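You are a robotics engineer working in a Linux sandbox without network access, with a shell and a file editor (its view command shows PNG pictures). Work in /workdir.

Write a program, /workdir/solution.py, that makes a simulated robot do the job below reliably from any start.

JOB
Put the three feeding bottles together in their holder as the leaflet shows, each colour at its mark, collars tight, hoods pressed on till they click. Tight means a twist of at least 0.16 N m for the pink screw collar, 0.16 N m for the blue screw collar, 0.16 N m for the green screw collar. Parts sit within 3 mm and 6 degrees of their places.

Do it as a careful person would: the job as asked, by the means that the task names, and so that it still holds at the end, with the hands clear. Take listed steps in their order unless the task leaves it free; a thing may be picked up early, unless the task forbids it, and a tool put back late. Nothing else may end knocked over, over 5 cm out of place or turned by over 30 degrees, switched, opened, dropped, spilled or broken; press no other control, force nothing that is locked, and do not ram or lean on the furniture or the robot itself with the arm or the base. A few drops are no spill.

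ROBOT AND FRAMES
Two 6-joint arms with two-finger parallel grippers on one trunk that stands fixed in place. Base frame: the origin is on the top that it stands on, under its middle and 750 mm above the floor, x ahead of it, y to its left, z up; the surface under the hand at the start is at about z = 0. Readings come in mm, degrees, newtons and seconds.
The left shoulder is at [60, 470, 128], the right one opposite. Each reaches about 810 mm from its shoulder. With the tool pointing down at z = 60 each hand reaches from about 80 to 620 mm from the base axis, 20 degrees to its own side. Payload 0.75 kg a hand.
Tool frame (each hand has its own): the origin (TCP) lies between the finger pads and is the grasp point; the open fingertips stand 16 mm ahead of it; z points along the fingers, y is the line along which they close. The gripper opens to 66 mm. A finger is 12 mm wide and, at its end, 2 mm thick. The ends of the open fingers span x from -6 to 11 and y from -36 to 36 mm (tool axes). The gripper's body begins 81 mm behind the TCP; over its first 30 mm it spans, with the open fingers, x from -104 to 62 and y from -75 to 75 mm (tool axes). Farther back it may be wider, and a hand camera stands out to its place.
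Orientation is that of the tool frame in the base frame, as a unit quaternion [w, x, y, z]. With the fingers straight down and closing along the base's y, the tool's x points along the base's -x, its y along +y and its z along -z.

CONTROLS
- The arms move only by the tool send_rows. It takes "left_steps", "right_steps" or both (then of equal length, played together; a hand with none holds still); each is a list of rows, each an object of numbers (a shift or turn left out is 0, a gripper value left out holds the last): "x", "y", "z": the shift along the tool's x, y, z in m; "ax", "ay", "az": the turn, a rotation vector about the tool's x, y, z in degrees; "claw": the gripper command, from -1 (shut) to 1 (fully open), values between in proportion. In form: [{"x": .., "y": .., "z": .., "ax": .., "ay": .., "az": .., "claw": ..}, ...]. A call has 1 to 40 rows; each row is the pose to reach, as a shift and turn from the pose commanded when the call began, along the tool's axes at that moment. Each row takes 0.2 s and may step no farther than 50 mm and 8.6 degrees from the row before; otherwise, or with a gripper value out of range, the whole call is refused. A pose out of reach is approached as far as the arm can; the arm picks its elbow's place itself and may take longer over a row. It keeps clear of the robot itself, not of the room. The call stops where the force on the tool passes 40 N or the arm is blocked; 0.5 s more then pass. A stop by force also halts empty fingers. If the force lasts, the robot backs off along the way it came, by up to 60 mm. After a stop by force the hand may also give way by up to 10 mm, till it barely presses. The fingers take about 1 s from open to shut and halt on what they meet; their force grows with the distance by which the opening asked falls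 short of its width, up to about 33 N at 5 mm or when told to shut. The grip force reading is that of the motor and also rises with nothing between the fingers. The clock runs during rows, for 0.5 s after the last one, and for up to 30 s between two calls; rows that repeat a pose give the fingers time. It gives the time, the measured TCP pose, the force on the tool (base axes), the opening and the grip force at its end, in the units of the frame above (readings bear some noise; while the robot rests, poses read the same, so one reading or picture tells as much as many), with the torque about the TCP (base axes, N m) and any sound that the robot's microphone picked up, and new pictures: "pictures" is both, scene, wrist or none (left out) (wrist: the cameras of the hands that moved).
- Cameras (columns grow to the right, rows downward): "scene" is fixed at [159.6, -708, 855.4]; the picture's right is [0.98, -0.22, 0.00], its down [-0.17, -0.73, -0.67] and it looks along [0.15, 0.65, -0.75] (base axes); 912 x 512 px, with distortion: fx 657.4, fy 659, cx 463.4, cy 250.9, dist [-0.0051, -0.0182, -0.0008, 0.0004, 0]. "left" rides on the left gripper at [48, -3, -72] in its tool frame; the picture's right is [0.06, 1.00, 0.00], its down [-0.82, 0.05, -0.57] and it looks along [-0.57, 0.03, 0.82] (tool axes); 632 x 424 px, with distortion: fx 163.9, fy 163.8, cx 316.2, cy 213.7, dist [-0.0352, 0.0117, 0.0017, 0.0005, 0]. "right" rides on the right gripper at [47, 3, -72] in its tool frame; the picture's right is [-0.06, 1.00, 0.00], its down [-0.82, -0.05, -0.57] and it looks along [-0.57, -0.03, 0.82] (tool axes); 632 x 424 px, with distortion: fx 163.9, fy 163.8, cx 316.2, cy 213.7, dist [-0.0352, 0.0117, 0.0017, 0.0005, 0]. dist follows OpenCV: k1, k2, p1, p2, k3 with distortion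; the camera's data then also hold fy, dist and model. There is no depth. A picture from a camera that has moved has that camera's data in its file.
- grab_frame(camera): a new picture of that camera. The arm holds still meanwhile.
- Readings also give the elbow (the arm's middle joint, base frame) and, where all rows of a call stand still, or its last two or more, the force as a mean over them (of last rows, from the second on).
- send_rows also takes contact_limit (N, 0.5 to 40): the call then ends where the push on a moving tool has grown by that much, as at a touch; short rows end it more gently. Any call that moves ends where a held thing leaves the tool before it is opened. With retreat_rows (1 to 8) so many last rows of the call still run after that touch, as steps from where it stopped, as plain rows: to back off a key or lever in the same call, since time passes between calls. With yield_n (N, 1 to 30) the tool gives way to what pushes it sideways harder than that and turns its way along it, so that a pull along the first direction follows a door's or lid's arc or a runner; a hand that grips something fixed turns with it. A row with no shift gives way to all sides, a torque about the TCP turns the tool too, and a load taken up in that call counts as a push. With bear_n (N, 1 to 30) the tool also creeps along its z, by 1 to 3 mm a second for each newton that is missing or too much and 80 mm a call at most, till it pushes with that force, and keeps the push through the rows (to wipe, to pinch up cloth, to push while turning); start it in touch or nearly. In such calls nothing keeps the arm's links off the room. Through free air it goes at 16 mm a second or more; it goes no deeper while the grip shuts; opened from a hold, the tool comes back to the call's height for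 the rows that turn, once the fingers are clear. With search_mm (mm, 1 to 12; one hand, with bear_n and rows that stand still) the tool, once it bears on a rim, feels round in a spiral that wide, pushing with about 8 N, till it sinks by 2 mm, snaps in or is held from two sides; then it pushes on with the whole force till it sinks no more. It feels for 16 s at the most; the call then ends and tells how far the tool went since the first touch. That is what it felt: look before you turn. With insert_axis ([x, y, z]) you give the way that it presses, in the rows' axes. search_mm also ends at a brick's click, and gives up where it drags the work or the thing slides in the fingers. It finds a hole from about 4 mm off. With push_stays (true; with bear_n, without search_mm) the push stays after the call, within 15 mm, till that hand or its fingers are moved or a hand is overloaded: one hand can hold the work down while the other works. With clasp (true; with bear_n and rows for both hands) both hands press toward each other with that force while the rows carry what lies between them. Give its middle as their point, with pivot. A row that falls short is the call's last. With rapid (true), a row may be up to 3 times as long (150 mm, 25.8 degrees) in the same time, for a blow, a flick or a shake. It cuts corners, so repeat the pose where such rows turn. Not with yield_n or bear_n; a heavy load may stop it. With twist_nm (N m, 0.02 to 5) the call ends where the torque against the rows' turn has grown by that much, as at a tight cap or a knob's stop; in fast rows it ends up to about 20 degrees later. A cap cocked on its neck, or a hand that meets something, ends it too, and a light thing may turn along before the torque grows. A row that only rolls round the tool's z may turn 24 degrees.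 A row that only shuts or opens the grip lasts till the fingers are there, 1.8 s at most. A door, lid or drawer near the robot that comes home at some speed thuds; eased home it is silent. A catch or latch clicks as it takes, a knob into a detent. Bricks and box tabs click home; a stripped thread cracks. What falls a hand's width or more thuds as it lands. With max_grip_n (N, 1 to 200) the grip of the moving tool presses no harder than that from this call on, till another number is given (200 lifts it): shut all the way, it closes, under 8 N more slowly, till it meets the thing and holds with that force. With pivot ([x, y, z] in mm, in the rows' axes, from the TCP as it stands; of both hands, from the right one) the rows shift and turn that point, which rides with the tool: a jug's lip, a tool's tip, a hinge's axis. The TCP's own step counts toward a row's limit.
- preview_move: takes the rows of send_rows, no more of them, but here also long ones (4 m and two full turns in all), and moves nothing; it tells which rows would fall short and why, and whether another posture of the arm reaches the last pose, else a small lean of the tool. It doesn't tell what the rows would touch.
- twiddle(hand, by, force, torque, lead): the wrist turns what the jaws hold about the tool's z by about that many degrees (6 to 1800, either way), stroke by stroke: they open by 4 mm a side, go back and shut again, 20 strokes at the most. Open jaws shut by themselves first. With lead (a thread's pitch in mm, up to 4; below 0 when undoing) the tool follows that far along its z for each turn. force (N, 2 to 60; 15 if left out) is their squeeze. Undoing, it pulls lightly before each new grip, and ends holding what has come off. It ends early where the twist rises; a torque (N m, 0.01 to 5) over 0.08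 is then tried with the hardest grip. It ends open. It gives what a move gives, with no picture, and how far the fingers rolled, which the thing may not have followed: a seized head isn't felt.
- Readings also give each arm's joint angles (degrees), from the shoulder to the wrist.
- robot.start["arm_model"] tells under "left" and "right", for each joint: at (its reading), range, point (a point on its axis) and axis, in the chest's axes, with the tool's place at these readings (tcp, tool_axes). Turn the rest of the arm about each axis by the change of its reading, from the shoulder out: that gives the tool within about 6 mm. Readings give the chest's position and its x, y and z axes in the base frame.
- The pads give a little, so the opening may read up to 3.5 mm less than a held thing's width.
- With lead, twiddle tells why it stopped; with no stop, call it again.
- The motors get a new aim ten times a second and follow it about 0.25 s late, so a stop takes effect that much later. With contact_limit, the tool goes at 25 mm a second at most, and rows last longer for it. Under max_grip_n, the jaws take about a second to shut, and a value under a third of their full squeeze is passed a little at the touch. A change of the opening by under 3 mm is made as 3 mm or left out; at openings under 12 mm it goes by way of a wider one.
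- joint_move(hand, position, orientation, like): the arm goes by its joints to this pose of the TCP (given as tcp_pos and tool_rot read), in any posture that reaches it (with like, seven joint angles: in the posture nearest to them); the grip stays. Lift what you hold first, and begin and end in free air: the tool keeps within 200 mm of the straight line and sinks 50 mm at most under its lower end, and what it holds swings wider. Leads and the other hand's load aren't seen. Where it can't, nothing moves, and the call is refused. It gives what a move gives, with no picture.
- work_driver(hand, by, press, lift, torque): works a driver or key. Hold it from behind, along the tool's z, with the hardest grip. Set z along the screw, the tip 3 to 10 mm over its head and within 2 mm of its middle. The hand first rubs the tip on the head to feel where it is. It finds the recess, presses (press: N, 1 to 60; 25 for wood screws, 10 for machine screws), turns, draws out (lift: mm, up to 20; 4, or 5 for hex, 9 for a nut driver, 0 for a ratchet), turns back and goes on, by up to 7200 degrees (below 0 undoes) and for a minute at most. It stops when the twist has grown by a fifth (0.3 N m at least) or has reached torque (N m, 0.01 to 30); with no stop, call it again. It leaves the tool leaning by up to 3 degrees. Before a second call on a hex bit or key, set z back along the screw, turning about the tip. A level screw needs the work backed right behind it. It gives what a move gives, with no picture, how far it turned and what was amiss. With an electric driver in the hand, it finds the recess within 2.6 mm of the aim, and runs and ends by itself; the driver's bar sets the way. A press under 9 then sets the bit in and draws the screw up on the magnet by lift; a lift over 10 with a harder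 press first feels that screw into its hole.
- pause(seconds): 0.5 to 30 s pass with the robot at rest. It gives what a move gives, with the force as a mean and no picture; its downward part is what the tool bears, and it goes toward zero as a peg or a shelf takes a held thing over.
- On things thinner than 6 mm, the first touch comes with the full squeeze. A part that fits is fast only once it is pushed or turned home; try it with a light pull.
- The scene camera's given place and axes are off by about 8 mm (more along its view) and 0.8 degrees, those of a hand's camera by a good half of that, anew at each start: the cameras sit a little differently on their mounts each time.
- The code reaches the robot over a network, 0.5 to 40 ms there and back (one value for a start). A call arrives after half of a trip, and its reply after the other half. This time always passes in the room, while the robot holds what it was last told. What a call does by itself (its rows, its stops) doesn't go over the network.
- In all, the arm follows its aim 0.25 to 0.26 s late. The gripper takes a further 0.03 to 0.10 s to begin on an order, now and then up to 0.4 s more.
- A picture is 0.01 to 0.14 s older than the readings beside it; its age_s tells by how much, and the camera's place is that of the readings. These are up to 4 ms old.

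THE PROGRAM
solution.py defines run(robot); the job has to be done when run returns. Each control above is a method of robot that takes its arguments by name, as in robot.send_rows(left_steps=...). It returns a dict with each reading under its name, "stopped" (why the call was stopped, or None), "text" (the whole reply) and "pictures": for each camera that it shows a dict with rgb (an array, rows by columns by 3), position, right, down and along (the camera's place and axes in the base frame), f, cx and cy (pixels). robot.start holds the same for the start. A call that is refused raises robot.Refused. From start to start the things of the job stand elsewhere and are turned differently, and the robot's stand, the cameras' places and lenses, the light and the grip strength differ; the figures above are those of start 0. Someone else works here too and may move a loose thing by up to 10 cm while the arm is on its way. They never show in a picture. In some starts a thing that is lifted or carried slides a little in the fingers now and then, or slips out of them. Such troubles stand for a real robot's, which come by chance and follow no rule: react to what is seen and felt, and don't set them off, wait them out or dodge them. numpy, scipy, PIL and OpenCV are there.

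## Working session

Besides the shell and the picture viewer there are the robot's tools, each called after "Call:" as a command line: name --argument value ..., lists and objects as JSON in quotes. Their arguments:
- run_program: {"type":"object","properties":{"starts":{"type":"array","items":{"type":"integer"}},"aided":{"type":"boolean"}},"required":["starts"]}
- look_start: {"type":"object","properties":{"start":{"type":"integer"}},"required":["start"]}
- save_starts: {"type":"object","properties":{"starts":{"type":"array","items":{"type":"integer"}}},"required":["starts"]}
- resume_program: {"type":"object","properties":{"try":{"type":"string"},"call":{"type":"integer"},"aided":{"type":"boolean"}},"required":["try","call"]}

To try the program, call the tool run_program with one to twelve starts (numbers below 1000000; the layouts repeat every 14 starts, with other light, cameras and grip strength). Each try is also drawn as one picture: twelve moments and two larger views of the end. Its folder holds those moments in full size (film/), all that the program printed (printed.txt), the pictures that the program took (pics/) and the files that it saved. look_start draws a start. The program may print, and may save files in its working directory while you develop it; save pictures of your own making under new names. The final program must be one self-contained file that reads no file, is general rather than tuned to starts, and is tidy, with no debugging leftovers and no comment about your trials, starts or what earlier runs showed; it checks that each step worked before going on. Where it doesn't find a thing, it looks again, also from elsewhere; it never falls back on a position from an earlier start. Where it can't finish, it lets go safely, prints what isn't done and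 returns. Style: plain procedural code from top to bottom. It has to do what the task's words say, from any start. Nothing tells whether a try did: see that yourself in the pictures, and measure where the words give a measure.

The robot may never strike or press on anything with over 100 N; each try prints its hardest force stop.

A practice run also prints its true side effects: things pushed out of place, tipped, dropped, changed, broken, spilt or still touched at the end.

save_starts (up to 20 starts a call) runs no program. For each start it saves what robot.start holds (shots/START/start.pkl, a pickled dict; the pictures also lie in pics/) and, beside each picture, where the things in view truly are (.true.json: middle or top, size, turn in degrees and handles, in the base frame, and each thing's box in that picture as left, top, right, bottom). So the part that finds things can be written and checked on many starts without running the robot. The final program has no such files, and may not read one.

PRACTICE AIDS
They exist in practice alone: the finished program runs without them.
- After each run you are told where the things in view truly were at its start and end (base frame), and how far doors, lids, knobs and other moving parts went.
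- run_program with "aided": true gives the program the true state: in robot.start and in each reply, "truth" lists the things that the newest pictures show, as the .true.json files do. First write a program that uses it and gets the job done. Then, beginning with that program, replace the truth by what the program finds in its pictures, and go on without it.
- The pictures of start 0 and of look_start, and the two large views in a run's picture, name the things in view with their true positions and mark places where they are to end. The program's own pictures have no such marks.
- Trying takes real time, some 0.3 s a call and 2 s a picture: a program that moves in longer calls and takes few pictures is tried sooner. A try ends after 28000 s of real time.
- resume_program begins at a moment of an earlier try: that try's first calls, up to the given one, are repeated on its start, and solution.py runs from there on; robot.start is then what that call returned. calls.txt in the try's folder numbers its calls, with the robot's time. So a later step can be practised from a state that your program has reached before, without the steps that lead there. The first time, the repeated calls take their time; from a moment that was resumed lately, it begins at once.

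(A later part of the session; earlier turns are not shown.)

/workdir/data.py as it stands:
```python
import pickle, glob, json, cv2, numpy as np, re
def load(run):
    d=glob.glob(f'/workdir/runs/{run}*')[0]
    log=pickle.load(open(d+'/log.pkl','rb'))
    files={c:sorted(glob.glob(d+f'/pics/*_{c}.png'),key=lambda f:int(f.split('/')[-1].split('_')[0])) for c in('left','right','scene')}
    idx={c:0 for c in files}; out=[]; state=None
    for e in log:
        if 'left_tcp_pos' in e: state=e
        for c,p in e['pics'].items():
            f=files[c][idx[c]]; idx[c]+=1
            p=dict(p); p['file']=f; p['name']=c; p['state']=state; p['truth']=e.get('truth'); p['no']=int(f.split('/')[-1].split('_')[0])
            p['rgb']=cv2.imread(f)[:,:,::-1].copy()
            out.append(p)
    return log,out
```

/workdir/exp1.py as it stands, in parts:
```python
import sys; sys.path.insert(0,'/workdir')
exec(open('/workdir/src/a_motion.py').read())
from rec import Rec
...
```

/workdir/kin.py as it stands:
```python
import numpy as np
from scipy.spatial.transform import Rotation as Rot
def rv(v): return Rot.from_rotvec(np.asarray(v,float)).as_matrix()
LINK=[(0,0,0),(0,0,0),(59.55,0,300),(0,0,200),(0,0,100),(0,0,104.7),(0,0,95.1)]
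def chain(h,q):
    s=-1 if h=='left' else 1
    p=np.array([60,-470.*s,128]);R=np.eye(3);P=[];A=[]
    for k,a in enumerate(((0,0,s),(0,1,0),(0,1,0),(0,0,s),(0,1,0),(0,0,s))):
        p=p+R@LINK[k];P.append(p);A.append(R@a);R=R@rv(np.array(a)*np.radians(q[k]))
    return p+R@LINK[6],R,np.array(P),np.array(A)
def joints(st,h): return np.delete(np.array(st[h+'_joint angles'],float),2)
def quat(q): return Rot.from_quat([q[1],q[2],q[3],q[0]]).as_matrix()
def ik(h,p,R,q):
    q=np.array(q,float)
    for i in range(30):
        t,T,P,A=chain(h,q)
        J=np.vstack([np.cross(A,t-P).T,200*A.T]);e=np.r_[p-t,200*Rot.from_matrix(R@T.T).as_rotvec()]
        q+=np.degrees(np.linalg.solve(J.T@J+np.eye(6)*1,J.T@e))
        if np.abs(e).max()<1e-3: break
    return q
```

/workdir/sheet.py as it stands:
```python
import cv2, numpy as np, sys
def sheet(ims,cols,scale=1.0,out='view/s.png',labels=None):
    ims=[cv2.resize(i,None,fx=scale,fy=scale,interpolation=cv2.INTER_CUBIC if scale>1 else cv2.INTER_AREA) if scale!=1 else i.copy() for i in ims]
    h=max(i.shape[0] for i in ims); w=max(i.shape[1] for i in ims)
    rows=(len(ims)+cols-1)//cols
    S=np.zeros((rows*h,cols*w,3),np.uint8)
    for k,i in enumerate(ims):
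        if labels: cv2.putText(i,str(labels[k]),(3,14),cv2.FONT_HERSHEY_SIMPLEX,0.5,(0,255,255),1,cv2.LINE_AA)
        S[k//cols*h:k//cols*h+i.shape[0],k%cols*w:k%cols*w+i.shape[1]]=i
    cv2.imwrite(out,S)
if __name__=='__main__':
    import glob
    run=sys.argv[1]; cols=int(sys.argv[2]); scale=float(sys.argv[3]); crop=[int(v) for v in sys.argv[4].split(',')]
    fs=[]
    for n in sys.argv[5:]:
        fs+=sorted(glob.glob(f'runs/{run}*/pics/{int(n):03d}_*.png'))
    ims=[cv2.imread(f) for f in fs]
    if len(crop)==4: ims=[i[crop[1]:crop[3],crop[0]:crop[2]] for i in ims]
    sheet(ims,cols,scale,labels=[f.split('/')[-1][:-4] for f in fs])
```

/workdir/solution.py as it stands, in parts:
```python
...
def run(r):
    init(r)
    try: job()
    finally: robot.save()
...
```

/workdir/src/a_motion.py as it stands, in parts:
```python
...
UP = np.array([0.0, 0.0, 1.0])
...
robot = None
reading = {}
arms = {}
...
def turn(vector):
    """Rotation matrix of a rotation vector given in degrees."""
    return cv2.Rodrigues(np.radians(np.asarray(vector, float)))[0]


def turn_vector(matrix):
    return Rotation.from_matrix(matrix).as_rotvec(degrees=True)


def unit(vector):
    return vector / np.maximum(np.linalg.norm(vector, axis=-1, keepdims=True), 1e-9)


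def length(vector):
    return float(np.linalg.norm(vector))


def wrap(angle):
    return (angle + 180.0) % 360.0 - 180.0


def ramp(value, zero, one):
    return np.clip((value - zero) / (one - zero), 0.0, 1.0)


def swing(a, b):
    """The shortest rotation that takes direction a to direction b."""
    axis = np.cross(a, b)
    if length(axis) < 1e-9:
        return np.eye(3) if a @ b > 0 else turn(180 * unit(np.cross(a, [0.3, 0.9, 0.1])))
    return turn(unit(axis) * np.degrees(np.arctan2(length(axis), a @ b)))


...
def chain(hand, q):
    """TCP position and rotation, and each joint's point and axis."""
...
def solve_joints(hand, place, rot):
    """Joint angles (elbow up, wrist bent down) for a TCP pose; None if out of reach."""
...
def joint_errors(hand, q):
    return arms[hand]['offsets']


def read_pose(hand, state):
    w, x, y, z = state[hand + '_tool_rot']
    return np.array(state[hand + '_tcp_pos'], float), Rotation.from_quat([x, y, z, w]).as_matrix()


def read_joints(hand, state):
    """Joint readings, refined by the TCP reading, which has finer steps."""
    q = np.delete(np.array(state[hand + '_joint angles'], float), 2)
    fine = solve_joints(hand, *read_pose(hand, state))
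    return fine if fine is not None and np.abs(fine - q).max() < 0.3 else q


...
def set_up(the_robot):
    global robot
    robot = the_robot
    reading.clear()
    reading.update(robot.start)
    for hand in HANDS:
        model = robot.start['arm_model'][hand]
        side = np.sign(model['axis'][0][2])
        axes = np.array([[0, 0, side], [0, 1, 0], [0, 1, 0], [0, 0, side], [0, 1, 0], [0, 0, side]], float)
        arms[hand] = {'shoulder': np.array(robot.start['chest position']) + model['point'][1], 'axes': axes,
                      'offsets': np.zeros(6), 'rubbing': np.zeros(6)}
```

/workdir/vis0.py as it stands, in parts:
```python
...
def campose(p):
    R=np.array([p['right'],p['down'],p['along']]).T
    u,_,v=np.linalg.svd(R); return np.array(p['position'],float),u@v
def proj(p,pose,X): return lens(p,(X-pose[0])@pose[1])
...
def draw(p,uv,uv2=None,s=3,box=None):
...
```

```bash
cd /workdir && cat runs/011*/printed.txt | cut -c1-260; tail -1 runs/011*/calls.txt
```

```text
3 back [272.47 168.75 123.81] tilt [0.07 0.41] yaw 59.7 F [0.4, -0.3, 0.2] M [0.06, 0.06, 0.03] w 61.8 0.1 None []
4 free [272.57 168.65 123.9 ] tilt [0.17 0.37] yaw 48.1 F [0.2, 0.0, 0.2] M [0.02, 0.02, 0.01] w 61.8 0.1 None []
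5 free [272.68 168.54 123.91] tilt [0.04 0.36] yaw 36.1 F [0.0, 0.6, 0.5] M [0.1, 0.09, 0.05] w 61.8 0.1 None []
6 free [272.78 168.35 123.81] tilt [0.19 0.22] yaw 24.2 F [-1.4, 1.1, -0.4] M [-0.13, -0.09, 0.01] w 61.8 0.0 None []
7 free [272.47 168.74 123.91] tilt [0.05 0.37] yaw 12.5 F [-1.1, 2.5, -0.7] M [-0.12, -0.09, 0.03] w 61.8 0.1 None []
9       rel 106.0 [273.0, 170.0, 124.0] 54.0 [273.0, 169.0, 68.0] 2 [268.0, 167.0, 17.0] -91.0
10 turn6 [274.41 167.08 123.71] tilt [ 0.56 -0.1 ] yaw 0.9 F [-0.6, 0.7, 7.9] M [0.09, -0.1, 0.06] w 49.6 27.0 None []
11 turn6 [274.41 167.28 123.7 ] tilt [ 0.56 -0.06] yaw -11.1 F [0.4, -1.0, 9.1] M [0.32, 0.09, 0.05] w 49.6 27.5 None []
12 turn6 [275.12 167.19 123.51] tilt [ 0.67 -0.26] yaw -23.2 F [0.9, -0.1, 10.0] M [0.24, -0.11, 0.08] w 49.6 27.7 None []
13       rel 107.0 [276.0, 168.0, 124.0] 19.0 [275.0, 168.0, 67.0] 1 [268.0, 167.0, 17.0] -91.0
14 turn12 [275.75 166.7  123.42] tilt [ 0.91 -0.73] yaw -34.2 F [-0.8, 1.3, 13.0] M [0.02, -0.15, 0.18] w 49.6 26.7 None []
15 turn12 [275.25 166.29 123.42] tilt [ 0.82 -0.67] yaw -46.8 F [-1.8, -0.2, 14.4] M [0.05, -0.04, 0.16] w 49.6 27.0 None []
16 turn12 [275.16 165.9  123.33] tilt [ 0.82 -0.74] yaw -59.0 F [-0.7, 1.0, 12.2] M [0.13, 0.05, 0.1] w 49.6 27.4 None []
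17       rel 100.0 [276.0, 165.0, 124.0] -17.0 [275.0, 166.0, 67.0] 1 [268.0, 167.0, 17.0] -91.0
18 turn18 [275.5  164.9  123.16] tilt [ 1.05 -1.47] yaw -69.6 F [-1.5, 1.7, 20.5] M [-0.04, 0.29, 0.3] w 49.6 27.5 None []
19 turn18 [275.   164.71 123.06] tilt [ 1.06 -1.46] yaw -81.5 F [-2.9, 1.6, 20.4] M [-0.08, 0.29, 0.3] w 49.6 26.7 None []
20 turn18 [274.59 164.91 123.15] tilt [ 1.02 -1.38] yaw -93.9 F [-2.0, 2.5, 22.4] M [0.07, 0.41, 0.25] w 49.6 27.1 None []
21       rel 87.0 [274.0, 164.0, 124.0] -52.0 [274.0, 165.0, 67.0] 2 [268.0, 167.0, 17.0] -91.0
22 turn24 [277.76 163.95 121.96] tilt [ 1.67 -2.11] yaw -106.1 F [-2.6, 3.5, 24.9] M [0.0, 0.06, 0.27] w 49.8 27.2 None []
23 turn24 [276.85 164.75 119.16] tilt [ 1.51 -1.9 ] yaw -118.1 F [-4.2, 7.0, 23.1] M [-0.16, 0.23, 0.17] w 49.1 25.9 None []
24 turn24 [276.85 165.75 118.45] tilt [ 1.48 -1.75] yaw -129.4 F [-4.0, 5.7, 25.0] M [-0.01, 0.31, 0.31] w 49.1 25.9 None []
25       rel 81.0 [275.0, 165.0, 124.0] -87.0 [275.0, 166.0, 67.0] 1 [268.0, 167.0, 17.0] -91.0
26 turn30 [276.86 165.74 117.67] tilt [ 1.37 -1.93] yaw -141.6 F [-2.7, 5.2, 27.8] M [0.37, 0.39, 0.25] w 49.1 26.1 None []
27 turn30 [277.16 165.84 117.36] tilt [ 1.42 -1.79] yaw -153.0 F [-3.7, 4.7, 32.1] M [0.47, 0.53, 0.34] w 49.1 25.2 None []
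28 turn30 [277.46 165.86 117.14] tilt [ 1.64 -1.81] yaw -165.7 F [-5.4, 6.4, 32.3] M [0.58, 0.29, 0.28] w 49.0 25.3 None []
29       rel 82.0 [275.0, 166.0, 123.0] -123.0 [275.0, 166.0, 67.0] 0 [268.0, 167.0, 17.0] -91.0
232 236.1 s grab_frame
```

```bash
cd /workdir
cat > fing.py <<'EOF'
from data import *
from vis0 import *
from sheet import sheet
import kin
np.set_printoptions(precision=2,suppress=True,linewidth=200)
log,pics=load('007')
ims=[]
for p in pics:
    if p['no'] in(6,35,51,53):
        st=p['state'];T=kin.quat(st['left_tool_rot']);t=np.array(st['left_tcp_pos']);c,C=campose(p)
        m=((c-t)@T+[-3.92,1.65,2.47],rv(np.radians([.09,.21,.06]))@T.T@C);w=st['left_grip_width'];print(w,m[0],(c-t)@T)
        X=np.array([[x,s*(w/2+d),16] for x in(-6,11) for s in(-1,1) for d in(0,3)])
        ims.append(draw(p,proj(p,m,X),s=4,box=(216,140,416,260)) if p['no']!=6 else draw(p,proj(p,m,X),s=1.25))
        if p['no']==53: ims.append(draw(p,proj(p,m,X),s=1.25))
sheet(ims,2)
EOF
python3 fing.py
```

```text
65.9 [ 43.2   -0.87 -68.58] [ 47.12  -2.52 -71.05]
65.8 [ 43.45  -1.35 -68.98] [ 47.37  -3.   -71.45]
29.8 [ 43.34  -1.17 -68.83] [ 47.26  -2.82 -71.3 ]
14.9 [ 43.08  -1.45 -69.03] [ 47.   -3.1 -71.5]
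```

View /workdir/view/s.png

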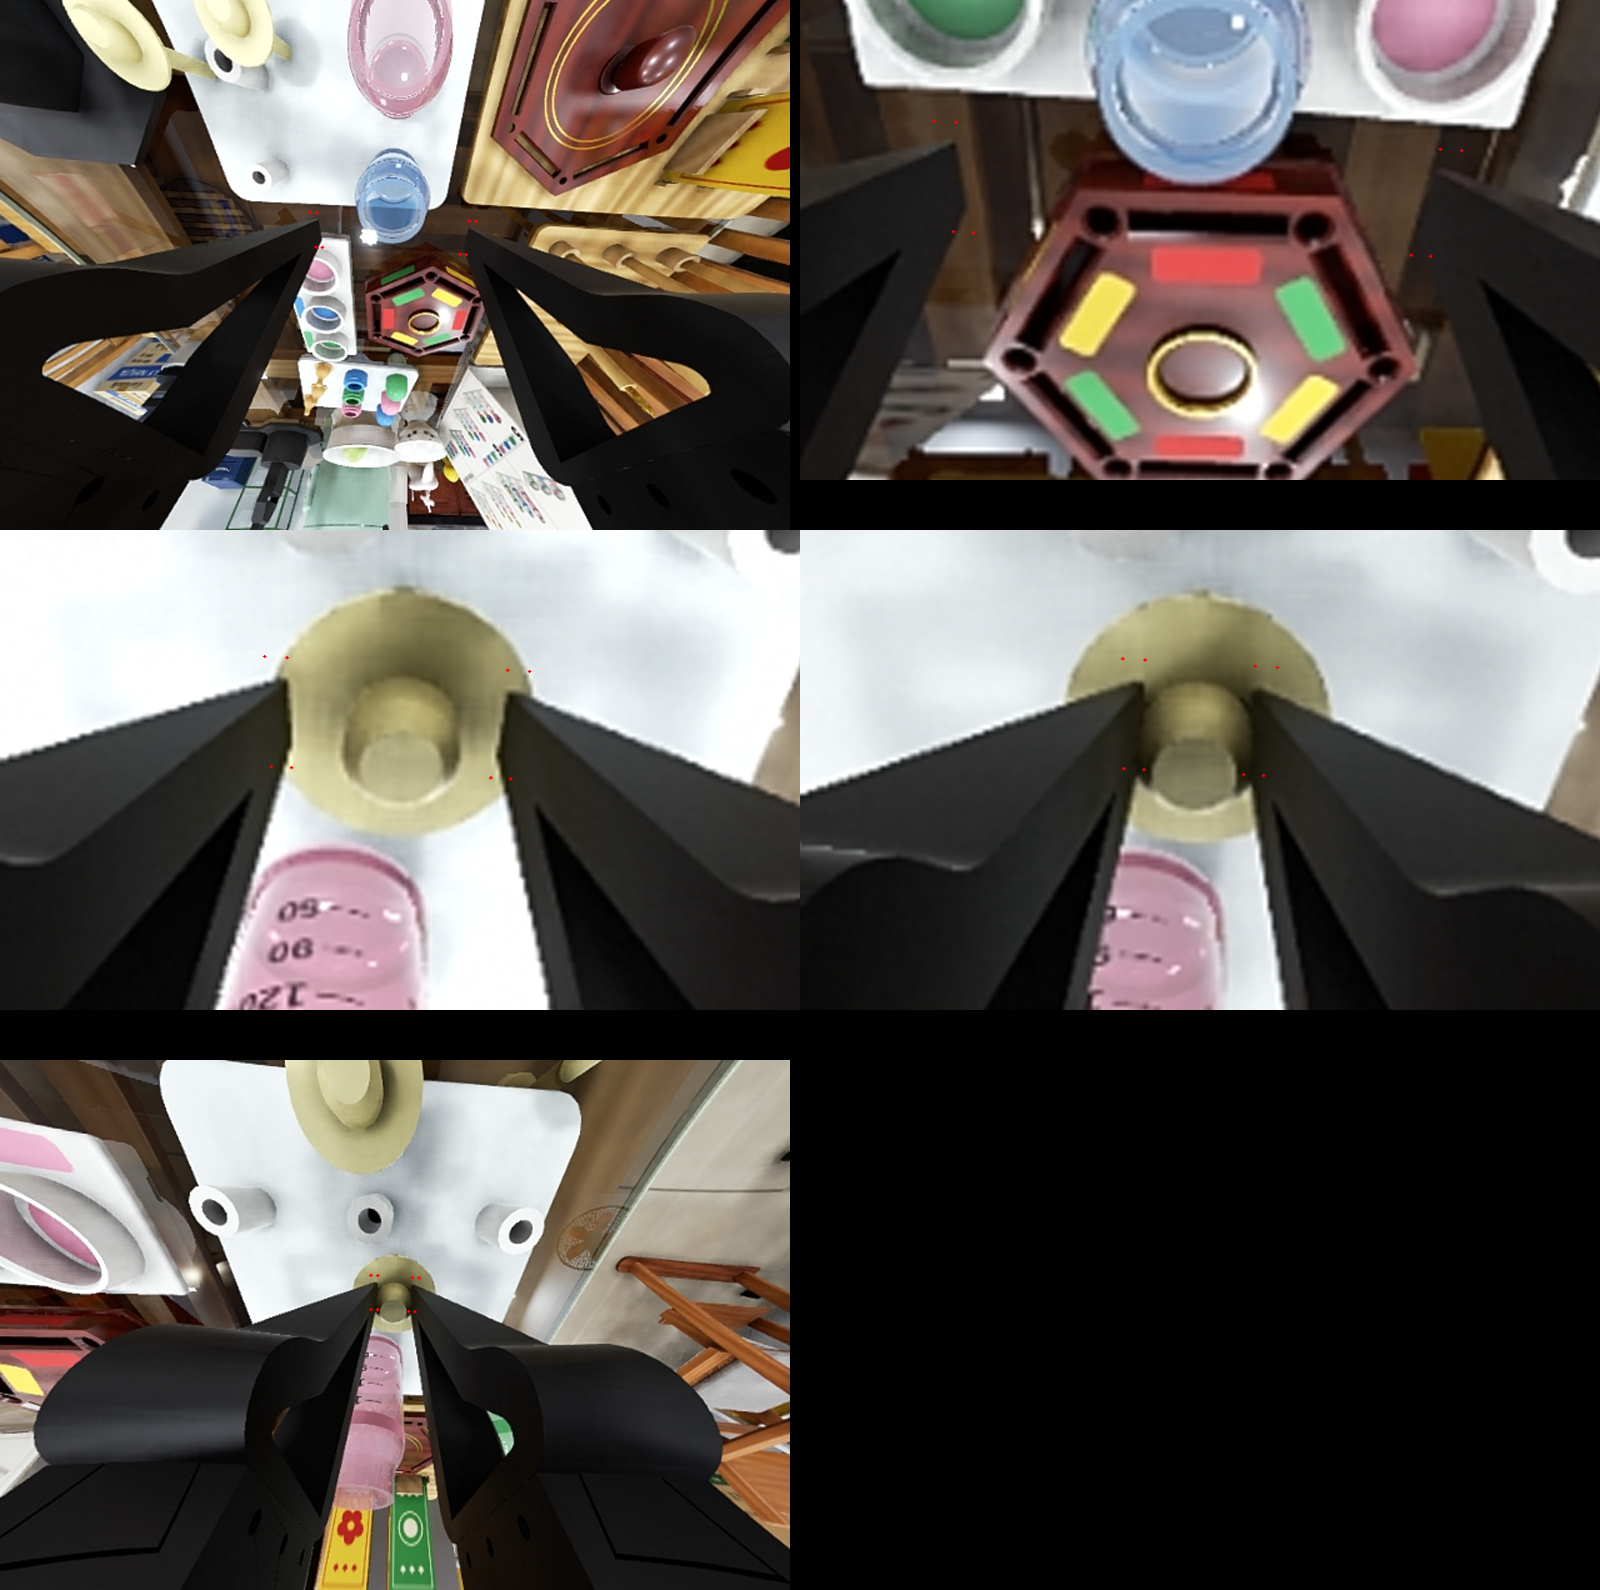

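```bash
cd /workdir && cat > src/b_vision.py <<'EOF'


# ---------------------------------------------------------------- what the things look like

COLOURS = ('pink', 'blue', 'green')
HUES = {'pink': (332, 17), 'blue': (209, 16), 'green': (137, 24), 'amber': (37, 9), 'cream': (56, 12)}

# Outlines (radius, height) of the round parts, from the axis at the foot round the outside to the top.
PROFILES = {
    'bottle': [(0, 0), (23.5, 0), (25.5, 3), (25.5, 85), (23.5, 92), (19, 98), (19, 112), (16, 112), (16, 98), (0, 98)],
    'tube': [(0, 0), (4.5, 0), (4.5, 48), (15, 56), (15, 60), (19.5, 60), (19.5, 62), (7.5, 62), (7.5, 71), (5.5, 74), (0, 74)],
    'teat': [(0, 20), (11, 10), (12, 0), (19, 0), (19, 2.5), (14, 2.5), (14, 11), (11.5, 18), (5, 26), (4.5, 29), (5.8, 34), (4.5, 38), (0, 39)],
    'collar': [(14.5, 17), (21, 17), (21, 0), (24.5, 0), (24.5, 18), (21.5, 18), (21.5, 25), (14.5, 25), (14.5, 17)],
    'hood': [(0, 38), (21, 20), (22, 0), (24, 0), (24, 18), (22.5, 28), (17.5, 36), (9, 41), (0, 42.5)],
}
HEIGHTS = {kind: max(z for _, z in profile) for kind, profile in PROFILES.items()}
RADII = {kind: max(r for r, _ in profile) for kind, profile in PROFILES.items()}

# The holder in its own frame: x runs from the pink pocket to the green one.
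POCKETS = {colour: np.array([82.0 * (k - 1), 6.0, 0.0]) for k, colour in enumerate(COLOURS)}
PLATE, POCKET_INNER, POCKET_OUTER, POCKET_TOP = (125.0, 47.0, 10.2), 26.4, 31.9, 33.0
DISC_RADIUS, MARK_HEIGHT, BAR_OFFSET, BAR_HALF = 22.0, 12.0, -42.0, (24.8, 6.8)

# Edges of the finger on the tool's +y side, y counted from its pad: two points and the way out of the finger.
FINGER_EDGES = [((7.5, 2, 16), (18, 30, -25), (1, 0, 0)), ((7.5, 0, 16), (-3, 0, 16), (0, -1, 0)),
                ((-3, 0, 16), (-15, 0, -35), (0, -1, 0))]


# ---------------------------------------------------------------- pictures

def to_pixels(view, points):
    """Pixels of points given in the camera's frame."""
    lens = view['lens']
    k1, k2, p1, p2, k3 = lens['dist']
    depth = np.maximum(points[..., 2], 1e-3)
    x, y = points[..., 0] / depth, points[..., 1] / depth
    r = np.minimum(x * x + y * y, 12.0)
    scale = 1 + r * (k1 + r * (k2 + r * k3))
    return np.stack([lens['f'] * (x * scale + 2 * p1 * x * y + p2 * (r + 2 * x * x)) + lens['cx'],
                     lens['fy'] * (y * scale + p1 * (r + 2 * y * y) + 2 * p2 * x * y) + lens['cy']], -1)


def project(view, points):
    place, rot = view['camera']
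    return to_pixels(view, (points - place) @ rot)


def at_height(view, pixels, height):
    """Where the rays through these pixels meet the level of that height."""
    lens = view['lens']
    matrix = np.array([[lens['f'], 0, lens['cx']], [0, lens['fy'], lens['cy']], [0, 0, 1]])
    flat = cv2.undistortPointsIter(np.asarray(pixels, float).reshape(-1, 1, 2), matrix, np.array(lens['dist'], float),
                                   None, None, (cv2.TERM_CRITERIA_COUNT, 15, 0)).reshape(-1, 2)
    place, rot = view['camera']
    rays = np.c_[flat, np.ones(len(flat))] @ rot.T
    return place + rays * ((height - place[2]) / np.minimum(rays[:, 2], -1e-3))[:, None]


def sample(image, pixels):
    grid = np.clip(pixels, -9, 2000).astype(np.float32).reshape(-1, pixels.shape[-2], 2)
    return cv2.remap(image, grid, None, cv2.INTER_LINEAR, borderMode=cv2.BORDER_REPLICATE).reshape(
        pixels.shape[:-1] + image.shape[2:])


def camera_reading(picture):
    u, _, v = np.linalg.svd(np.array([picture['right'], picture['down'], picture['along']], float).T)
    return np.array(picture['position'], float), u @ v


def compose(outer, inner):
    return outer[0] + outer[1] @ inner[0], outer[1] @ inner[1]


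def invert(pose):
    return -pose[1].T @ pose[0], pose[1].T


def aim_view(view):
    """Work out where the tool and the camera were, by the present calibration."""
    hand, q = view['hand'], view['joints']
    view['tool'] = chain(hand, q + joint_errors(hand, q))[:2]
    view['camera'] = compose(view['tool'], arms[hand]['mount'])


def finger_mask(view, shape):
    """1 where the hand itself, or the picture's border, hides the scene."""
    mask = np.ones(shape, np.uint8)
    mask[2:-2, 2:-2] = 0
    place, rot = arms[view['hand']]['mount']
    near, far = np.array(FINGER_EDGES[0][:2], float), np.array(FINGER_EDGES[2][:2], float)
    for side in (-1, 1):
        corners = np.array([far[1], far[0], FINGER_EDGES[1][0], near[0], near[1]]) + [0, view['opening'] / 2, 0]
        pixels = to_pixels(view, (corners * [1, side, 1] - place) @ rot)
        border = shape[1] * (side + 1) / 2
        below = pixels[0] + unit(pixels[0] - pixels[1]) * shape[0]
        outline = np.vstack([below, pixels, [border, pixels[-1, 1] - 14], [border, below[1]]])
        cv2.fillPoly(mask, [np.round(outline).astype(np.int32)], 1)
    mask[int(0.8 * shape[0]):] = 1
    return cv2.dilate(mask, np.ones((5, 5), np.uint8)).astype(np.float32)


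def make_view(hand, picture, opening):
    """A hand camera's picture, white balanced, with how well each pixel fits each colour."""
    image = cv2.GaussianBlur(picture['rgb'].astype(np.float32) / 255, (0, 0), 0.6)
    thin = image[:image.shape[0] // 2:2, ::2].reshape(-1, 3)
    pale = thin[(thin.min(1) > 0.55) & (thin.max(1) < 0.95) & (np.ptp(thin, axis=1) < 0.16 * thin.max(1))]
    if len(pale) > 300:
        bright = pale[pale.sum(1) >= np.median(pale.sum(1))]
        arms[hand]['whites'].append(np.median(bright / bright.mean(1, keepdims=True), axis=0))
    if arms[hand]['whites']:
        image /= np.median(arms[hand]['whites'], axis=0).astype(np.float32)
    hue, saturation, value = cv2.split(cv2.cvtColor(image, cv2.COLOR_RGB2HSV))
    tinted = ramp(saturation, 0.08, 0.17) * ramp(value, 0.1, 0.2)
    maps = {name: tinted * ramp(np.abs(wrap(hue - middle)), 1.8 * width, width) for name, (middle, width) in HUES.items()}
    maps['amber'] *= ramp(saturation, 0.22, 0.35)
    maps['white'] = ramp(saturation, 0.25, 0.12) * ramp(value, 0.35, 0.6)
    maps['dark'] = ramp(value, 0.42, 0.25)
    tool = compose(camera_reading(picture), invert(arms[hand]['read_mount']))
    q = solve_joints(hand, *tool)
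    view = {'hand': hand, 'joints': read_joints(hand, reading) if q is None else q, 'opening': opening, 'image': image,
            'maps': maps, 'value': value, 'lens': {key: picture[key] for key in ('f', 'fy', 'cx', 'cy', 'dist')}}
    view['mask'] = finger_mask(view, value.shape)
    aim_view(view)
    return view


def look(hand):
    return make_view(hand, robot.grab_frame(camera=hand)['pictures'][hand], reading[hand + '_grip_width'])


# ---------------------------------------------------------------- outlines

def tint_of(thing):
    return {'tube': 'cream', 'teat': 'amber'}.get(thing['kind'], thing['colour'])


def middle_of(thing):
    return thing['place'] + thing['rot'][:, 2] * HEIGHTS.get(thing['kind'], 0) / 2


def crosses(profile, starts, ways, near, far):
    """Which rays (in a round part's frame) meet its surface between the parameters near and far."""
    (r0, z0), (r1, z1) = np.array(profile[:-1], float).T, np.array(profile[1:], float).T
    z1 = np.where(z1 == z0, z0 + 0.01, z1)
    slope = (r1 - r0) / (z1 - z0)
    x, y, z = (starts[:, k:k + 1] for k in range(3))
    dx, dy, dz = (ways[:, k:k + 1] for k in range(3))
    radius, growth = r0 + slope * (z - z0), slope * dz
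    a = dx * dx + dy * dy - growth * growth + 1e-12
    b, c = x * dx + y * dy - radius * growth, x * x + y * y - radius * radius
    square = b * b - a * c
    hit = np.zeros(square.shape, bool)
    for sign in (-1, 1):
        s = (-b + sign * np.sqrt(np.abs(square))) / a
        hit |= (square > 0) & (s > near) & (s < far) & ((z + s * dz - z0) * (z + s * dz - z1) <= 0)
    return hit.any(1)


def round_outline(thing, eye):
    """Points on the edges that a round part shows to the eye (all in the part's frame)."""
    profile = np.array(PROFILES[thing['kind']], float)
    runs = np.diff(profile, axis=0)
    faces = unit(np.c_[runs[:, 1], -runs[:, 0]])
    distance, bearing = max(np.hypot(eye[0], eye[1]), 1e-3), np.arctan2(eye[1], eye[0])
    spots = []
    for k, (radius, height) in enumerate(profile[:-1]):
        if radius > 0:
            around = np.linspace(0, 2 * np.pi, int(np.clip(3 * radius, 20, 64)), endpoint=False)
            toward = np.c_[distance * np.cos(around) - radius, np.full(len(around), eye[2] - height)]
            if faces[k - 1, 0] * faces[k, 1] - faces[k - 1, 1] * faces[k, 0] > 0:
                front = [toward @ faces[k - 1] > 0, toward @ faces[k] > 0]
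                sharp = faces[k - 1] @ faces[k] < 0.5
                for a in np.flatnonzero((front[0] != front[1]) | (front[0] & sharp)):
                    spots.append((radius, height, around[a], *unit(faces[k - 1] + faces[k]), 0, 0, front[0][a] == front[1][a]))
        if faces[k, 0] > 0.05:
            cosine = (radius - faces[k, 1] * (eye[2] - height) / faces[k, 0]) / distance
            count = int(np.ceil(length(runs[k]) / 3))
            for share in (np.arange(count) + 0.5) / count if abs(cosine) < 1 else []:
                for side in (-1, 1):
                    spots.append((*(profile[k] + share * runs[k]), side * np.arccos(cosine), *faces[k], *runs[k], 0))
    radius, height, around, out_r, out_z, run_r, run_z, crease = np.array(spots, float).T
    outward = np.c_[np.cos(around + bearing), np.sin(around + bearing), 0 * around]
    points = outward * radius[:, None] + height[:, None] * UP
    along = np.where((run_z == 0)[:, None], np.cross(UP, outward), outward * run_r[:, None] + run_z[:, None] * UP)
    bulge, sight = outward * out_r[:, None] + out_z[:, None] * UP, unit(eye - points)
    normals = unit(np.cross(along, sight))
    normals *= np.where((normals * bulge).sum(1) < 0, -1, 1)[:, None]
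    beside = points + np.where(crease[:, None] > 0, bulge, normals) * 0.4
    keep = ~crosses(profile, beside, sight, 0.0, 1e4)
    inner = (crease > 0) | crosses(profile, beside, sight, -1e4, 0.0)
    return points[keep], normals[keep], np.full(keep.sum(), tint_of(thing)), inner[keep]


def holder_outline(eye):
    """Points on the edges that the holder shows to the eye (all in the holder's frame)."""
    around = np.linspace(0, 2 * np.pi, 32, endpoint=False)
    ring = np.c_[np.cos(around), np.sin(around), 0 * around]
    pieces = []

    def box(middle, half, counts, tint):
        for axis in (0, 1):
            for side in (-1, 1):
                points = np.tile(middle, (counts[axis], 1))
                points[:, axis] += side * half[axis]
                points[:, 1 - axis] += np.linspace(-1, 1, counts[axis]) * (half[1 - axis] - 5)
                pieces.append((points, np.tile(side * np.eye(3)[axis], (counts[axis], 1)), tint, False))

    box(PLATE[2] * UP, PLATE, (12, 36), 'white')
    for colour, pocket in POCKETS.items():
        box(pocket + [0, BAR_OFFSET, MARK_HEIGHT], BAR_HALF, (3, 9), colour)
        pieces.append((pocket + ring * DISC_RADIUS + MARK_HEIGHT * UP, ring, colour, False))
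        pieces.append((pocket + ring * POCKET_INNER + POCKET_TOP * UP, -ring, 'white', True))
        pieces.append((pocket + ring * POCKET_OUTER + POCKET_TOP * UP, ring, 'white', True))
    points, normals = np.vstack([p[0] for p in pieces]), np.vstack([p[1] for p in pieces])
    tints, inner = (np.concatenate([np.full(len(p[0]), p[k]) for p in pieces]) for k in (2, 3))
    sight = unit(eye - points)
    keep = (tints != 'white') | inner | ((sight * normals).sum(1) < 0)
    for pocket in POCKETS.values():
        wall = [(POCKET_OUTER + 2, 12), (POCKET_OUTER + 2, POCKET_TOP), (POCKET_INNER - 1.5, POCKET_TOP), (POCKET_INNER - 1.5, 12)]
        keep &= inner | ~crosses(wall, points - pocket, sight, 0.0, 1e4)
    sideways = unit(np.cross(np.cross(UP, normals), sight))
    return points[keep], sideways[keep], tints[keep], inner[keep]


def finger_outline(opening, eye):
    """Points on the fingers' edges, in the tool's frame."""
    points, normals = [], []
    for side in (-1, 1):
        for start, end, out in np.array(FINGER_EDGES, float):
            shares = np.linspace(0.15, 0.85, int(length(end - start) / 2.2))[:, None]
            spots = (start + shares * (end - start) + [0, opening / 2, 0]) * [1, side, 1]
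            across = unit(np.cross((end - start) * [1, side, 1], eye - spots))
            points.append(spots)
            normals.append(across * np.sign(across @ (out * [1, side, 1]))[:, None])
    points = np.vstack(points)
    return points, np.vstack(normals), np.full(len(points), 'dark'), np.zeros(len(points), bool)


def hidden(points, eye, others):
    """Which points lie behind one of the other parts."""
    behind = np.zeros(len(points), bool)
    sight = unit(eye - points)
    for other in others:
        if other['kind'] in PROFILES:
            offset = middle_of(other) - points
            close = np.linalg.norm(np.cross(offset, sight), axis=1) < np.hypot(HEIGHTS[other['kind']] / 2, 28)
            if close.any():
                fat = [(r + 1.2 * (r > 0), z) for r, z in PROFILES[other['kind']]]
                behind[close] |= crosses(fat, (points[close] - other['place']) @ other['rot'], sight[close] @ other['rot'], 2.5, 1e4)
    return behind


# ---------------------------------------------------------------- fitting outlines to pictures

def find_edges(view, thing, reach, others=()):
    """For each visible outline point, the three likeliest picture edges within reach (px) across it."""
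    eye = view['camera'][0]
    local = (eye - thing['place']) @ thing['rot']
    if thing['kind'] == 'holder':
        points, normals, tints, inner = holder_outline(local)
    elif thing['kind'] == 'fingers':
        points, normals, tints, inner = finger_outline(view['opening'], local)
    else:
        points, normals, tints, inner = round_outline(thing, local)
    points, normals = thing['place'] + points @ thing['rot'].T, normals @ thing['rot'].T
    pixels = project(view, points)
    keep = ((points - eye) @ view['camera'][1][:, 2] > 12) & ~hidden(points, eye, others) & (points[:, 2] > thing.get('sunk', -99))
    if thing['kind'] != 'fingers':
        keep &= sample(view['mask'], pixels) < 0.01
    seen = keep[~inner].mean() if (~inner).any() else 0.0
    if reach > 4 or length(local) > 330:
        keep &= ~inner
    if keep.sum() < 8:
        return None
    points, normals, tints, inner, pixels = (array[keep] for array in (points, normals, tints, inner, pixels))
    slopes = np.stack([project(view, points + 0.01 * step) - pixels for step in np.eye(3)], -1) * 100
    tangent = np.einsum('nij,nj->ni', slopes, np.cross(normals, eye - points))
    across = unit(np.c_[tangent[:, 1], -tangent[:, 0]])
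    across *= np.sign(np.einsum('ni,nij,nj->n', across, slopes, normals))[:, None]

    steps = np.arange(-reach - 3, reach + 3.01, 0.5)
    spots = pixels[:, None] + steps[None, :, None] * across[:, None]
    colours = sample(view['image'], spots)
    contrast = np.linalg.norm(np.roll(colours, 2, 1) - np.roll(colours, -2, 1), axis=2)
    match = np.zeros(contrast.shape)
    for tint in set(tints):
        match[tints == tint] = sample(view['maps'][tint], spots[tints == tint])
    strength = contrast / (contrast + 0.08 * (0.3 + sample(view['value'], spots)))
    scores = ramp(strength, 0.25, 0.75) * np.roll(match, 4, 1) * np.where(inner[:, None], 0.3, 1 - 0.7 * np.roll(match, -4, 1))
    scores *= (contrast >= np.roll(contrast, 1, 1)) & (contrast > np.roll(contrast, -1, 1)) & (np.abs(steps) <= reach)
    if thing['kind'] != 'fingers':
        scores *= sample(view['mask'], spots) < 0.5
    best, row = np.clip(np.argsort(-scores, axis=1)[:, :3], 1, len(steps) - 2), np.arange(len(pixels))[:, None]
    before, peak, after = (contrast[row, best + k] for k in (-1, 0, 1))
    offsets = steps[best] + np.clip(0.25 * (before - after) / np.minimum(before - 2 * peak + after, -1e-6), -0.25, 0.25)
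    pull = np.einsum('ni,nij->nj', across, slopes)
    return {'pixels': pixels, 'offsets': offsets, 'scores': scores[row, best], 'inner': inner, 'seen': seen,
            'jacobian': np.c_[pull, np.radians(np.cross(points - middle_of(thing), pull))]}


def weigh_edges(edges, step, spread):
    """Information and gradient that the edges give on a step (mm, degrees) of the thing, and its support."""
    jacobian = edges['jacobian']
    misses = edges['offsets'] - (jacobian @ step)[:, None]
    weights = edges['scores'] * np.exp(-0.5 * (misses / spread) ** 2)
    weights /= weights.sum(1, keepdims=True) + 0.12
    weight = weights.sum(1)
    miss = (weights * misses).sum(1) / np.maximum(weight, 1e-9)
    outer = ~edges['inner']
    support = weight[outer].mean() if outer.any() else 0.0
    weight = np.where(outer, weight, 0.5 * weight) * min(1.0, 30 / len(weight)) / (0.5 * spread) ** 2
    # Blur makes a whole outline look a little wider or narrower: leave that out.
    jacobian = np.c_[jacobian, outer]
    information, gradient = jacobian.T @ (jacobian * weight[:, None]), jacobian.T @ (weight * miss)
    share = information[:6, 6] / (information[6, 6] + 1 / 0.25 ** 2)
    return information[:6, :6] - np.outer(share, information[6, :6]), gradient[:6] - share * gradient[6], support


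def shifted(thing, step):
    rotation, middle = turn(step[3:]), middle_of(thing)
    return dict(thing, place=middle + step[:3] + rotation @ (thing['place'] - middle), rot=rotation @ thing['rot'])


def difference(thing, other):
    """The step that takes one pose of a thing to another."""
    if thing['kind'] in PROFILES:
        return np.r_[middle_of(other) - middle_of(thing), turn_vector(swing(thing['rot'][:, 2], other['rot'][:, 2]))]
    return np.r_[other['place'] - thing['place'], turn_vector(other['rot'] @ thing['rot'].T)]


def doubt(across, up, tilt, spin=1.0, frame=np.eye(3)):
    """Prior information on a pose, from its standard deviations (mm, degrees) along a frame's axes."""
    both = np.kron(np.eye(2), frame)
    return both @ np.diag(1.0 / np.hstack([np.ones(2) * across, up, np.ones(2) * tilt, spin]) ** 2) @ both.T


def fit(thing, views, prior, reach=8, others=(), expected=None):
    """Move a thing until its outline lies on the views' edges. The result tells its support (0 to 1)."""
    expected = expected or thing
    stages = [(r, (r / 2, r / 3, r / 4)) for r in (16, 8) if r <= reach] + [(4, (2, 1.4, 1)), (2.5, (0.9, 0.8, 0.8))]
    for radius, spreads in stages:
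        found = [edges for edges in (find_edges(view, thing, radius, others) for view in views) if edges]
        if not found:
            return dict(thing, support=0.0, seen=0.0, information=np.zeros((6, 6)))
        step, home = np.zeros(6), difference(thing, expected)
        for spread in spreads:
            terms = [weigh_edges(edges, step, spread) for edges in found]
            information = sum(term[0] for term in terms)
            step += np.linalg.solve(information + prior, sum(term[1] for term in terms) + prior @ (home - step))
        thing = shifted(thing, step)
    seen = np.array([edges['seen'] for edges in found]) + 1e-6
    return dict(thing, support=float(np.average([term[2] for term in terms], weights=seen)), seen=float(seen.max()),
                information=information)
EOF
python3 - <<'EOF'
s=open('/workdir/src/a_motion.py').read()
s=s.replace("""                      'offsets': np.zeros(6), 'rubbing': np.zeros(6)}
""","""                      'offsets': np.zeros(6), 'rubbing': np.zeros(6), 'whites': []}
        mount = compose(invert(read_pose(hand, robot.start)), camera_reading(robot.start['pictures'][hand]))
        arms[hand].update(read_mount=mount, mount=mount)
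""")
open('/workdir/src/a_motion.py','w').write(s)
EOF
cat > off.py <<'EOF'
"""Offline helpers: load the program's functions and a recorded run."""
import glob, pickle, sys, time
for _f in sorted(glob.glob('/workdir/src/*.py')): exec(compile(open(_f).read(),_f,'exec'))
import data
from sheet import sheet
np.set_printoptions(precision=2,suppress=True,linewidth=200)
class Fake: pass
def open_run(run,sel=None):
    log,pics=data.load(run)
    r=Fake();r.start=dict(log[0]);r.start['pictures']=log[0]['pics']
    if 'arm_model' not in r.start: r.start['arm_model']=pickle.load(open('/workdir/shots/0/start.pkl','rb'))['arm_model']
    set_up(r)
    return log,[p for p in pics if p['name']!='scene']
def view_of(p):
    reading.update(p['state']);v=make_view(p['name'],p,p['state'][p['name']+'_grip_width']);v['rgb']=p['rgb'];v['no']=p['no'];v['truth']=p['truth'];return v
def from_truth(t):
    n=t['name'].split();kind={'tube':'tube'}.get(n[-1],n[-1]);col=n[0] if n[0] in COLOURS else None
    if kind=='holder': return dict(kind=kind,colour=None,place=np.array(t['centre'])*[1,1,0],rot=turn([0,0,t['yaw']]))
    if kind not in PROFILES: return None
    return dict(kind=kind,colour=col,place=np.array(t['centre'])-HEIGHTS[kind]/2*UP,rot=np.eye(3),tilt=t['tilt'])
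def overlay(v,things,s=3,box=None,others=(),pad=25,edges=True):
    im=cv2.resize(v['rgb'][:,:,::-1],None,fx=s,fy=s,interpolation=cv2.INTER_CUBIC);allp=[]
    for t in things:
        e=find_edges(v,t,2.5,[o for o in others if o is not t])
        if not e: continue
        allp.append(e['pixels'])
        for u,i,sc,o in zip(e['pixels'],e['inner'],e['scores'],e['offsets']):
            good=(sc*np.exp(-.5*(o/.8)**2)).sum()>.15
            cv2.circle(im,(int(((u[0]+.5)*s-.5)*16),int(((u[1]+.5)*s-.5)*16)),18,((255,255,0) if good else (255,0,255)) if i else ((0,255,0) if good else (0,0,255)),-1,cv2.LINE_AA,4)
    if box=='auto' and allp:
        c=np.vstack(allp);m=(c.min(0)+c.max(0))/2;h=max(np.ptp(c,axis=0).max()/2+8,pad);box=np.r_[np.maximum(m-h,0),m+h]
        return cv2.resize(im[int(box[1]*s):int(box[3]*s),int(box[0]*s):int(box[2]*s)],(300,300),interpolation=cv2.INTER_AREA)
    if box is not None and not isinstance(box,str): im=im[int(box[1]*s):int(box[3]*s),int(box[0]*s):int(box[2]*s)]
    return im
EOF
cat > t1.py <<'EOF'
exec(open('/workdir/off.py').read())
log,pics=open_run('007')
a=arms['left'];a['offsets']=np.array([-.65,-.22,.18,1.8,-.2,-.89]);m=a['mount'];a['mount']=(m[0]+[-3.92,1.65,2.47],turn([.09,.21,.06])@m[1])
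V={p['no']:view_of(p) for p in pics if p['name']=='left'}
print(np.array(a['whites']).std(0),np.median(a['whites'],0))
ims=[]
for no,name in[(6,'blue feed'),(9,'blue feed'),(29,'blue feed'),(35,'blue feed'),(39,'blue feed'),(48,'tube'),(51,'tube'),(64,'tube'),(78,'tube'),(81,'tube'),(91,'rubber'),(98,'rubber'),(112,'rubber'),(123,'rubber'),(127,'rubber'),(136,'blue scr'),(142,'blue scr'),(157,'blue scr'),(136,'green teat'),(136,'pink teat'),(136,'green scr'),(91,'green teat'),(48,'pink feed'),(60,'pink feed')]:
    v=V[no];ts=[from_truth(t) for t in v['truth'] if name in t['name']];ts.sort(key=lambda t:length((t['place']-v['tool'][0])[:2]));t=ts[0]
    t0=time.time();f=fit(t,[v],doubt(3,1,1),8);print(no,name,difference(t,f),round(f['support'],2),round(f['seen'],2),np.sqrt(np.diag(np.linalg.inv(f['information']+doubt(9,9,9)))),round(time.time()-t0,3))
    ims.append(overlay(v,[f],s=5,box='auto'))
sheet(ims,6)
EOF
python3 t1.py
```

```text
[0.01 0.   0.  ] [0.98 1.01 1.01]
6 blue feed [ 0.46 -1.12  2.86 -0.62  0.26  0.  ] 0.78 1.0 [0.14 0.33 0.95 0.25 0.21 1.  ] 0.024
9 blue feed [ 0.69 -0.77  2.21  0.46 -0.01  0.  ] 0.73 1.0 [0.11 0.26 0.43 0.2  0.16 1.  ] 0.019
29 blue feed [ 2.12 -1.08  0.74 -0.74  0.65  0.  ] 0.64 0.79 [0.27 0.12 0.47 0.21 0.21 1.  ] 0.028
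35 blue feed [ 2.5  -0.57  1.76  0.82 -1.86  0.  ] 0.75 1.0 [0.34 0.16 1.13 0.23 0.25 1.  ] 0.018
39 blue feed [ 4.25 -1.1   1.17 -0.68  0.77  0.  ] 0.51 1.0 [1.17 0.14 0.16 0.22 0.55 1.  ] 0.017
48 tube [ 0.35 -0.84  0.37 -0.01  0.11  0.  ] 0.82 1.0 [0.95 0.7  1.22 1.73 1.78 1.  ] 0.02
51 tube [ 0.51 -0.47  0.74  0.31  0.43  0.  ] 0.87 0.68 [0.29 0.18 0.56 0.38 0.28 1.  ] 0.017
64 tube [ 0.5  -1.36  1.65  0.38 -0.88  0.  ] 0.88 0.53 [0.26 0.23 0.51 0.52 0.25 1.  ] 0.018
78 tube [ 0.8  -1.    0.92 -0.22 -0.15  0.  ] 0.86 1.0 [0.88 0.69 1.18 1.69 1.72 1.  ] 0.017
81 tube [ 0.68 -1.45  1.27  0.12 -0.53  0.  ] 0.4 1.0 [2.07 0.31 0.17 0.44 0.63 1.  ] 0.02
91 rubber [ 0.96 -1.47  2.2  -0.62  0.42  0.  ] 0.85 1.0 [0.39 0.18 1.2  0.57 0.52 1.  ] 0.02
98 rubber [ 0.19 -1.69  2.69 -0.32 -0.46  0.  ] 0.84 1.0 [0.29 0.06 0.47 0.21 0.5  1.  ] 0.047
112 rubber [ 2.32  0.08  0.28 -0.38  0.76  0.  ] 0.66 0.59 [0.49 0.1  0.8  0.4  0.92 1.  ] 0.022
123 rubber [ 0.59 -0.89  1.84 -0.15  0.46  0.  ] 0.87 1.0 [0.4  0.23 1.3  0.7  0.55 1.  ] 0.02
127 rubber [ 1.98 -1.57  0.05 -0.63 -0.89  0.  ] 0.68 1.0 [0.89 0.12 0.14 0.37 0.75 1.  ] 0.017
136 blue scr [ 0.51 -1.66  4.14  0.01 -1.35  0.  ] 0.79 1.0 [0.22 0.12 0.6  0.92 0.72 1.  ] 0.03
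142 blue scr [-0.29 -1.72  2.65 -0.19  1.68  0.  ] 0.56 1.0 [0.16 0.08 0.31 0.54 0.46 1.  ] 0.029
157 blue scr [-0.08 -1.45  3.17 -0.58  0.47  0.  ] 0.66 0.8 [0.13 0.08 0.24 0.42 0.4  1.  ] 0.031
136 green teat [ 2.3  -1.54  2.07 -0.09  0.16  0.  ] 0.85 1.0 [1.49 0.21 1.42 0.98 2.89 1.  ] 0.017
136 pink teat [ 2.39 -1.41  1.27 -0.17  0.23  0.  ] 0.87 0.33 [2.56 1.28 2.68 2.2  4.36 1.  ] 0.017
136 green scr [ 0.62  0.09  2.96 -0.01 -0.07  0.  ] 0.73 0.89 [0.18 0.41 0.72 0.65 0.7  1.  ] 0.021
91 green teat [ 2.71 -1.95  2.21 -0.16 -0.57  0.  ] 0.86 1.0 [2.42 0.51 1.59 1.29 2.2  1.  ] 0.016
48 pink feed [ 0.23 -1.59  1.61 -1.19 -0.98  0.  ] 0.72 0.62 [0.89 0.24 0.67 0.26 0.36 1.  ] 0.022
60 pink feed [ 2.75 -2.83  0.22  0.46  0.28  0.  ] 0.13 0.54 [6.37 3.41 6.83 3.62 5.31 1.  ] 0.021
```

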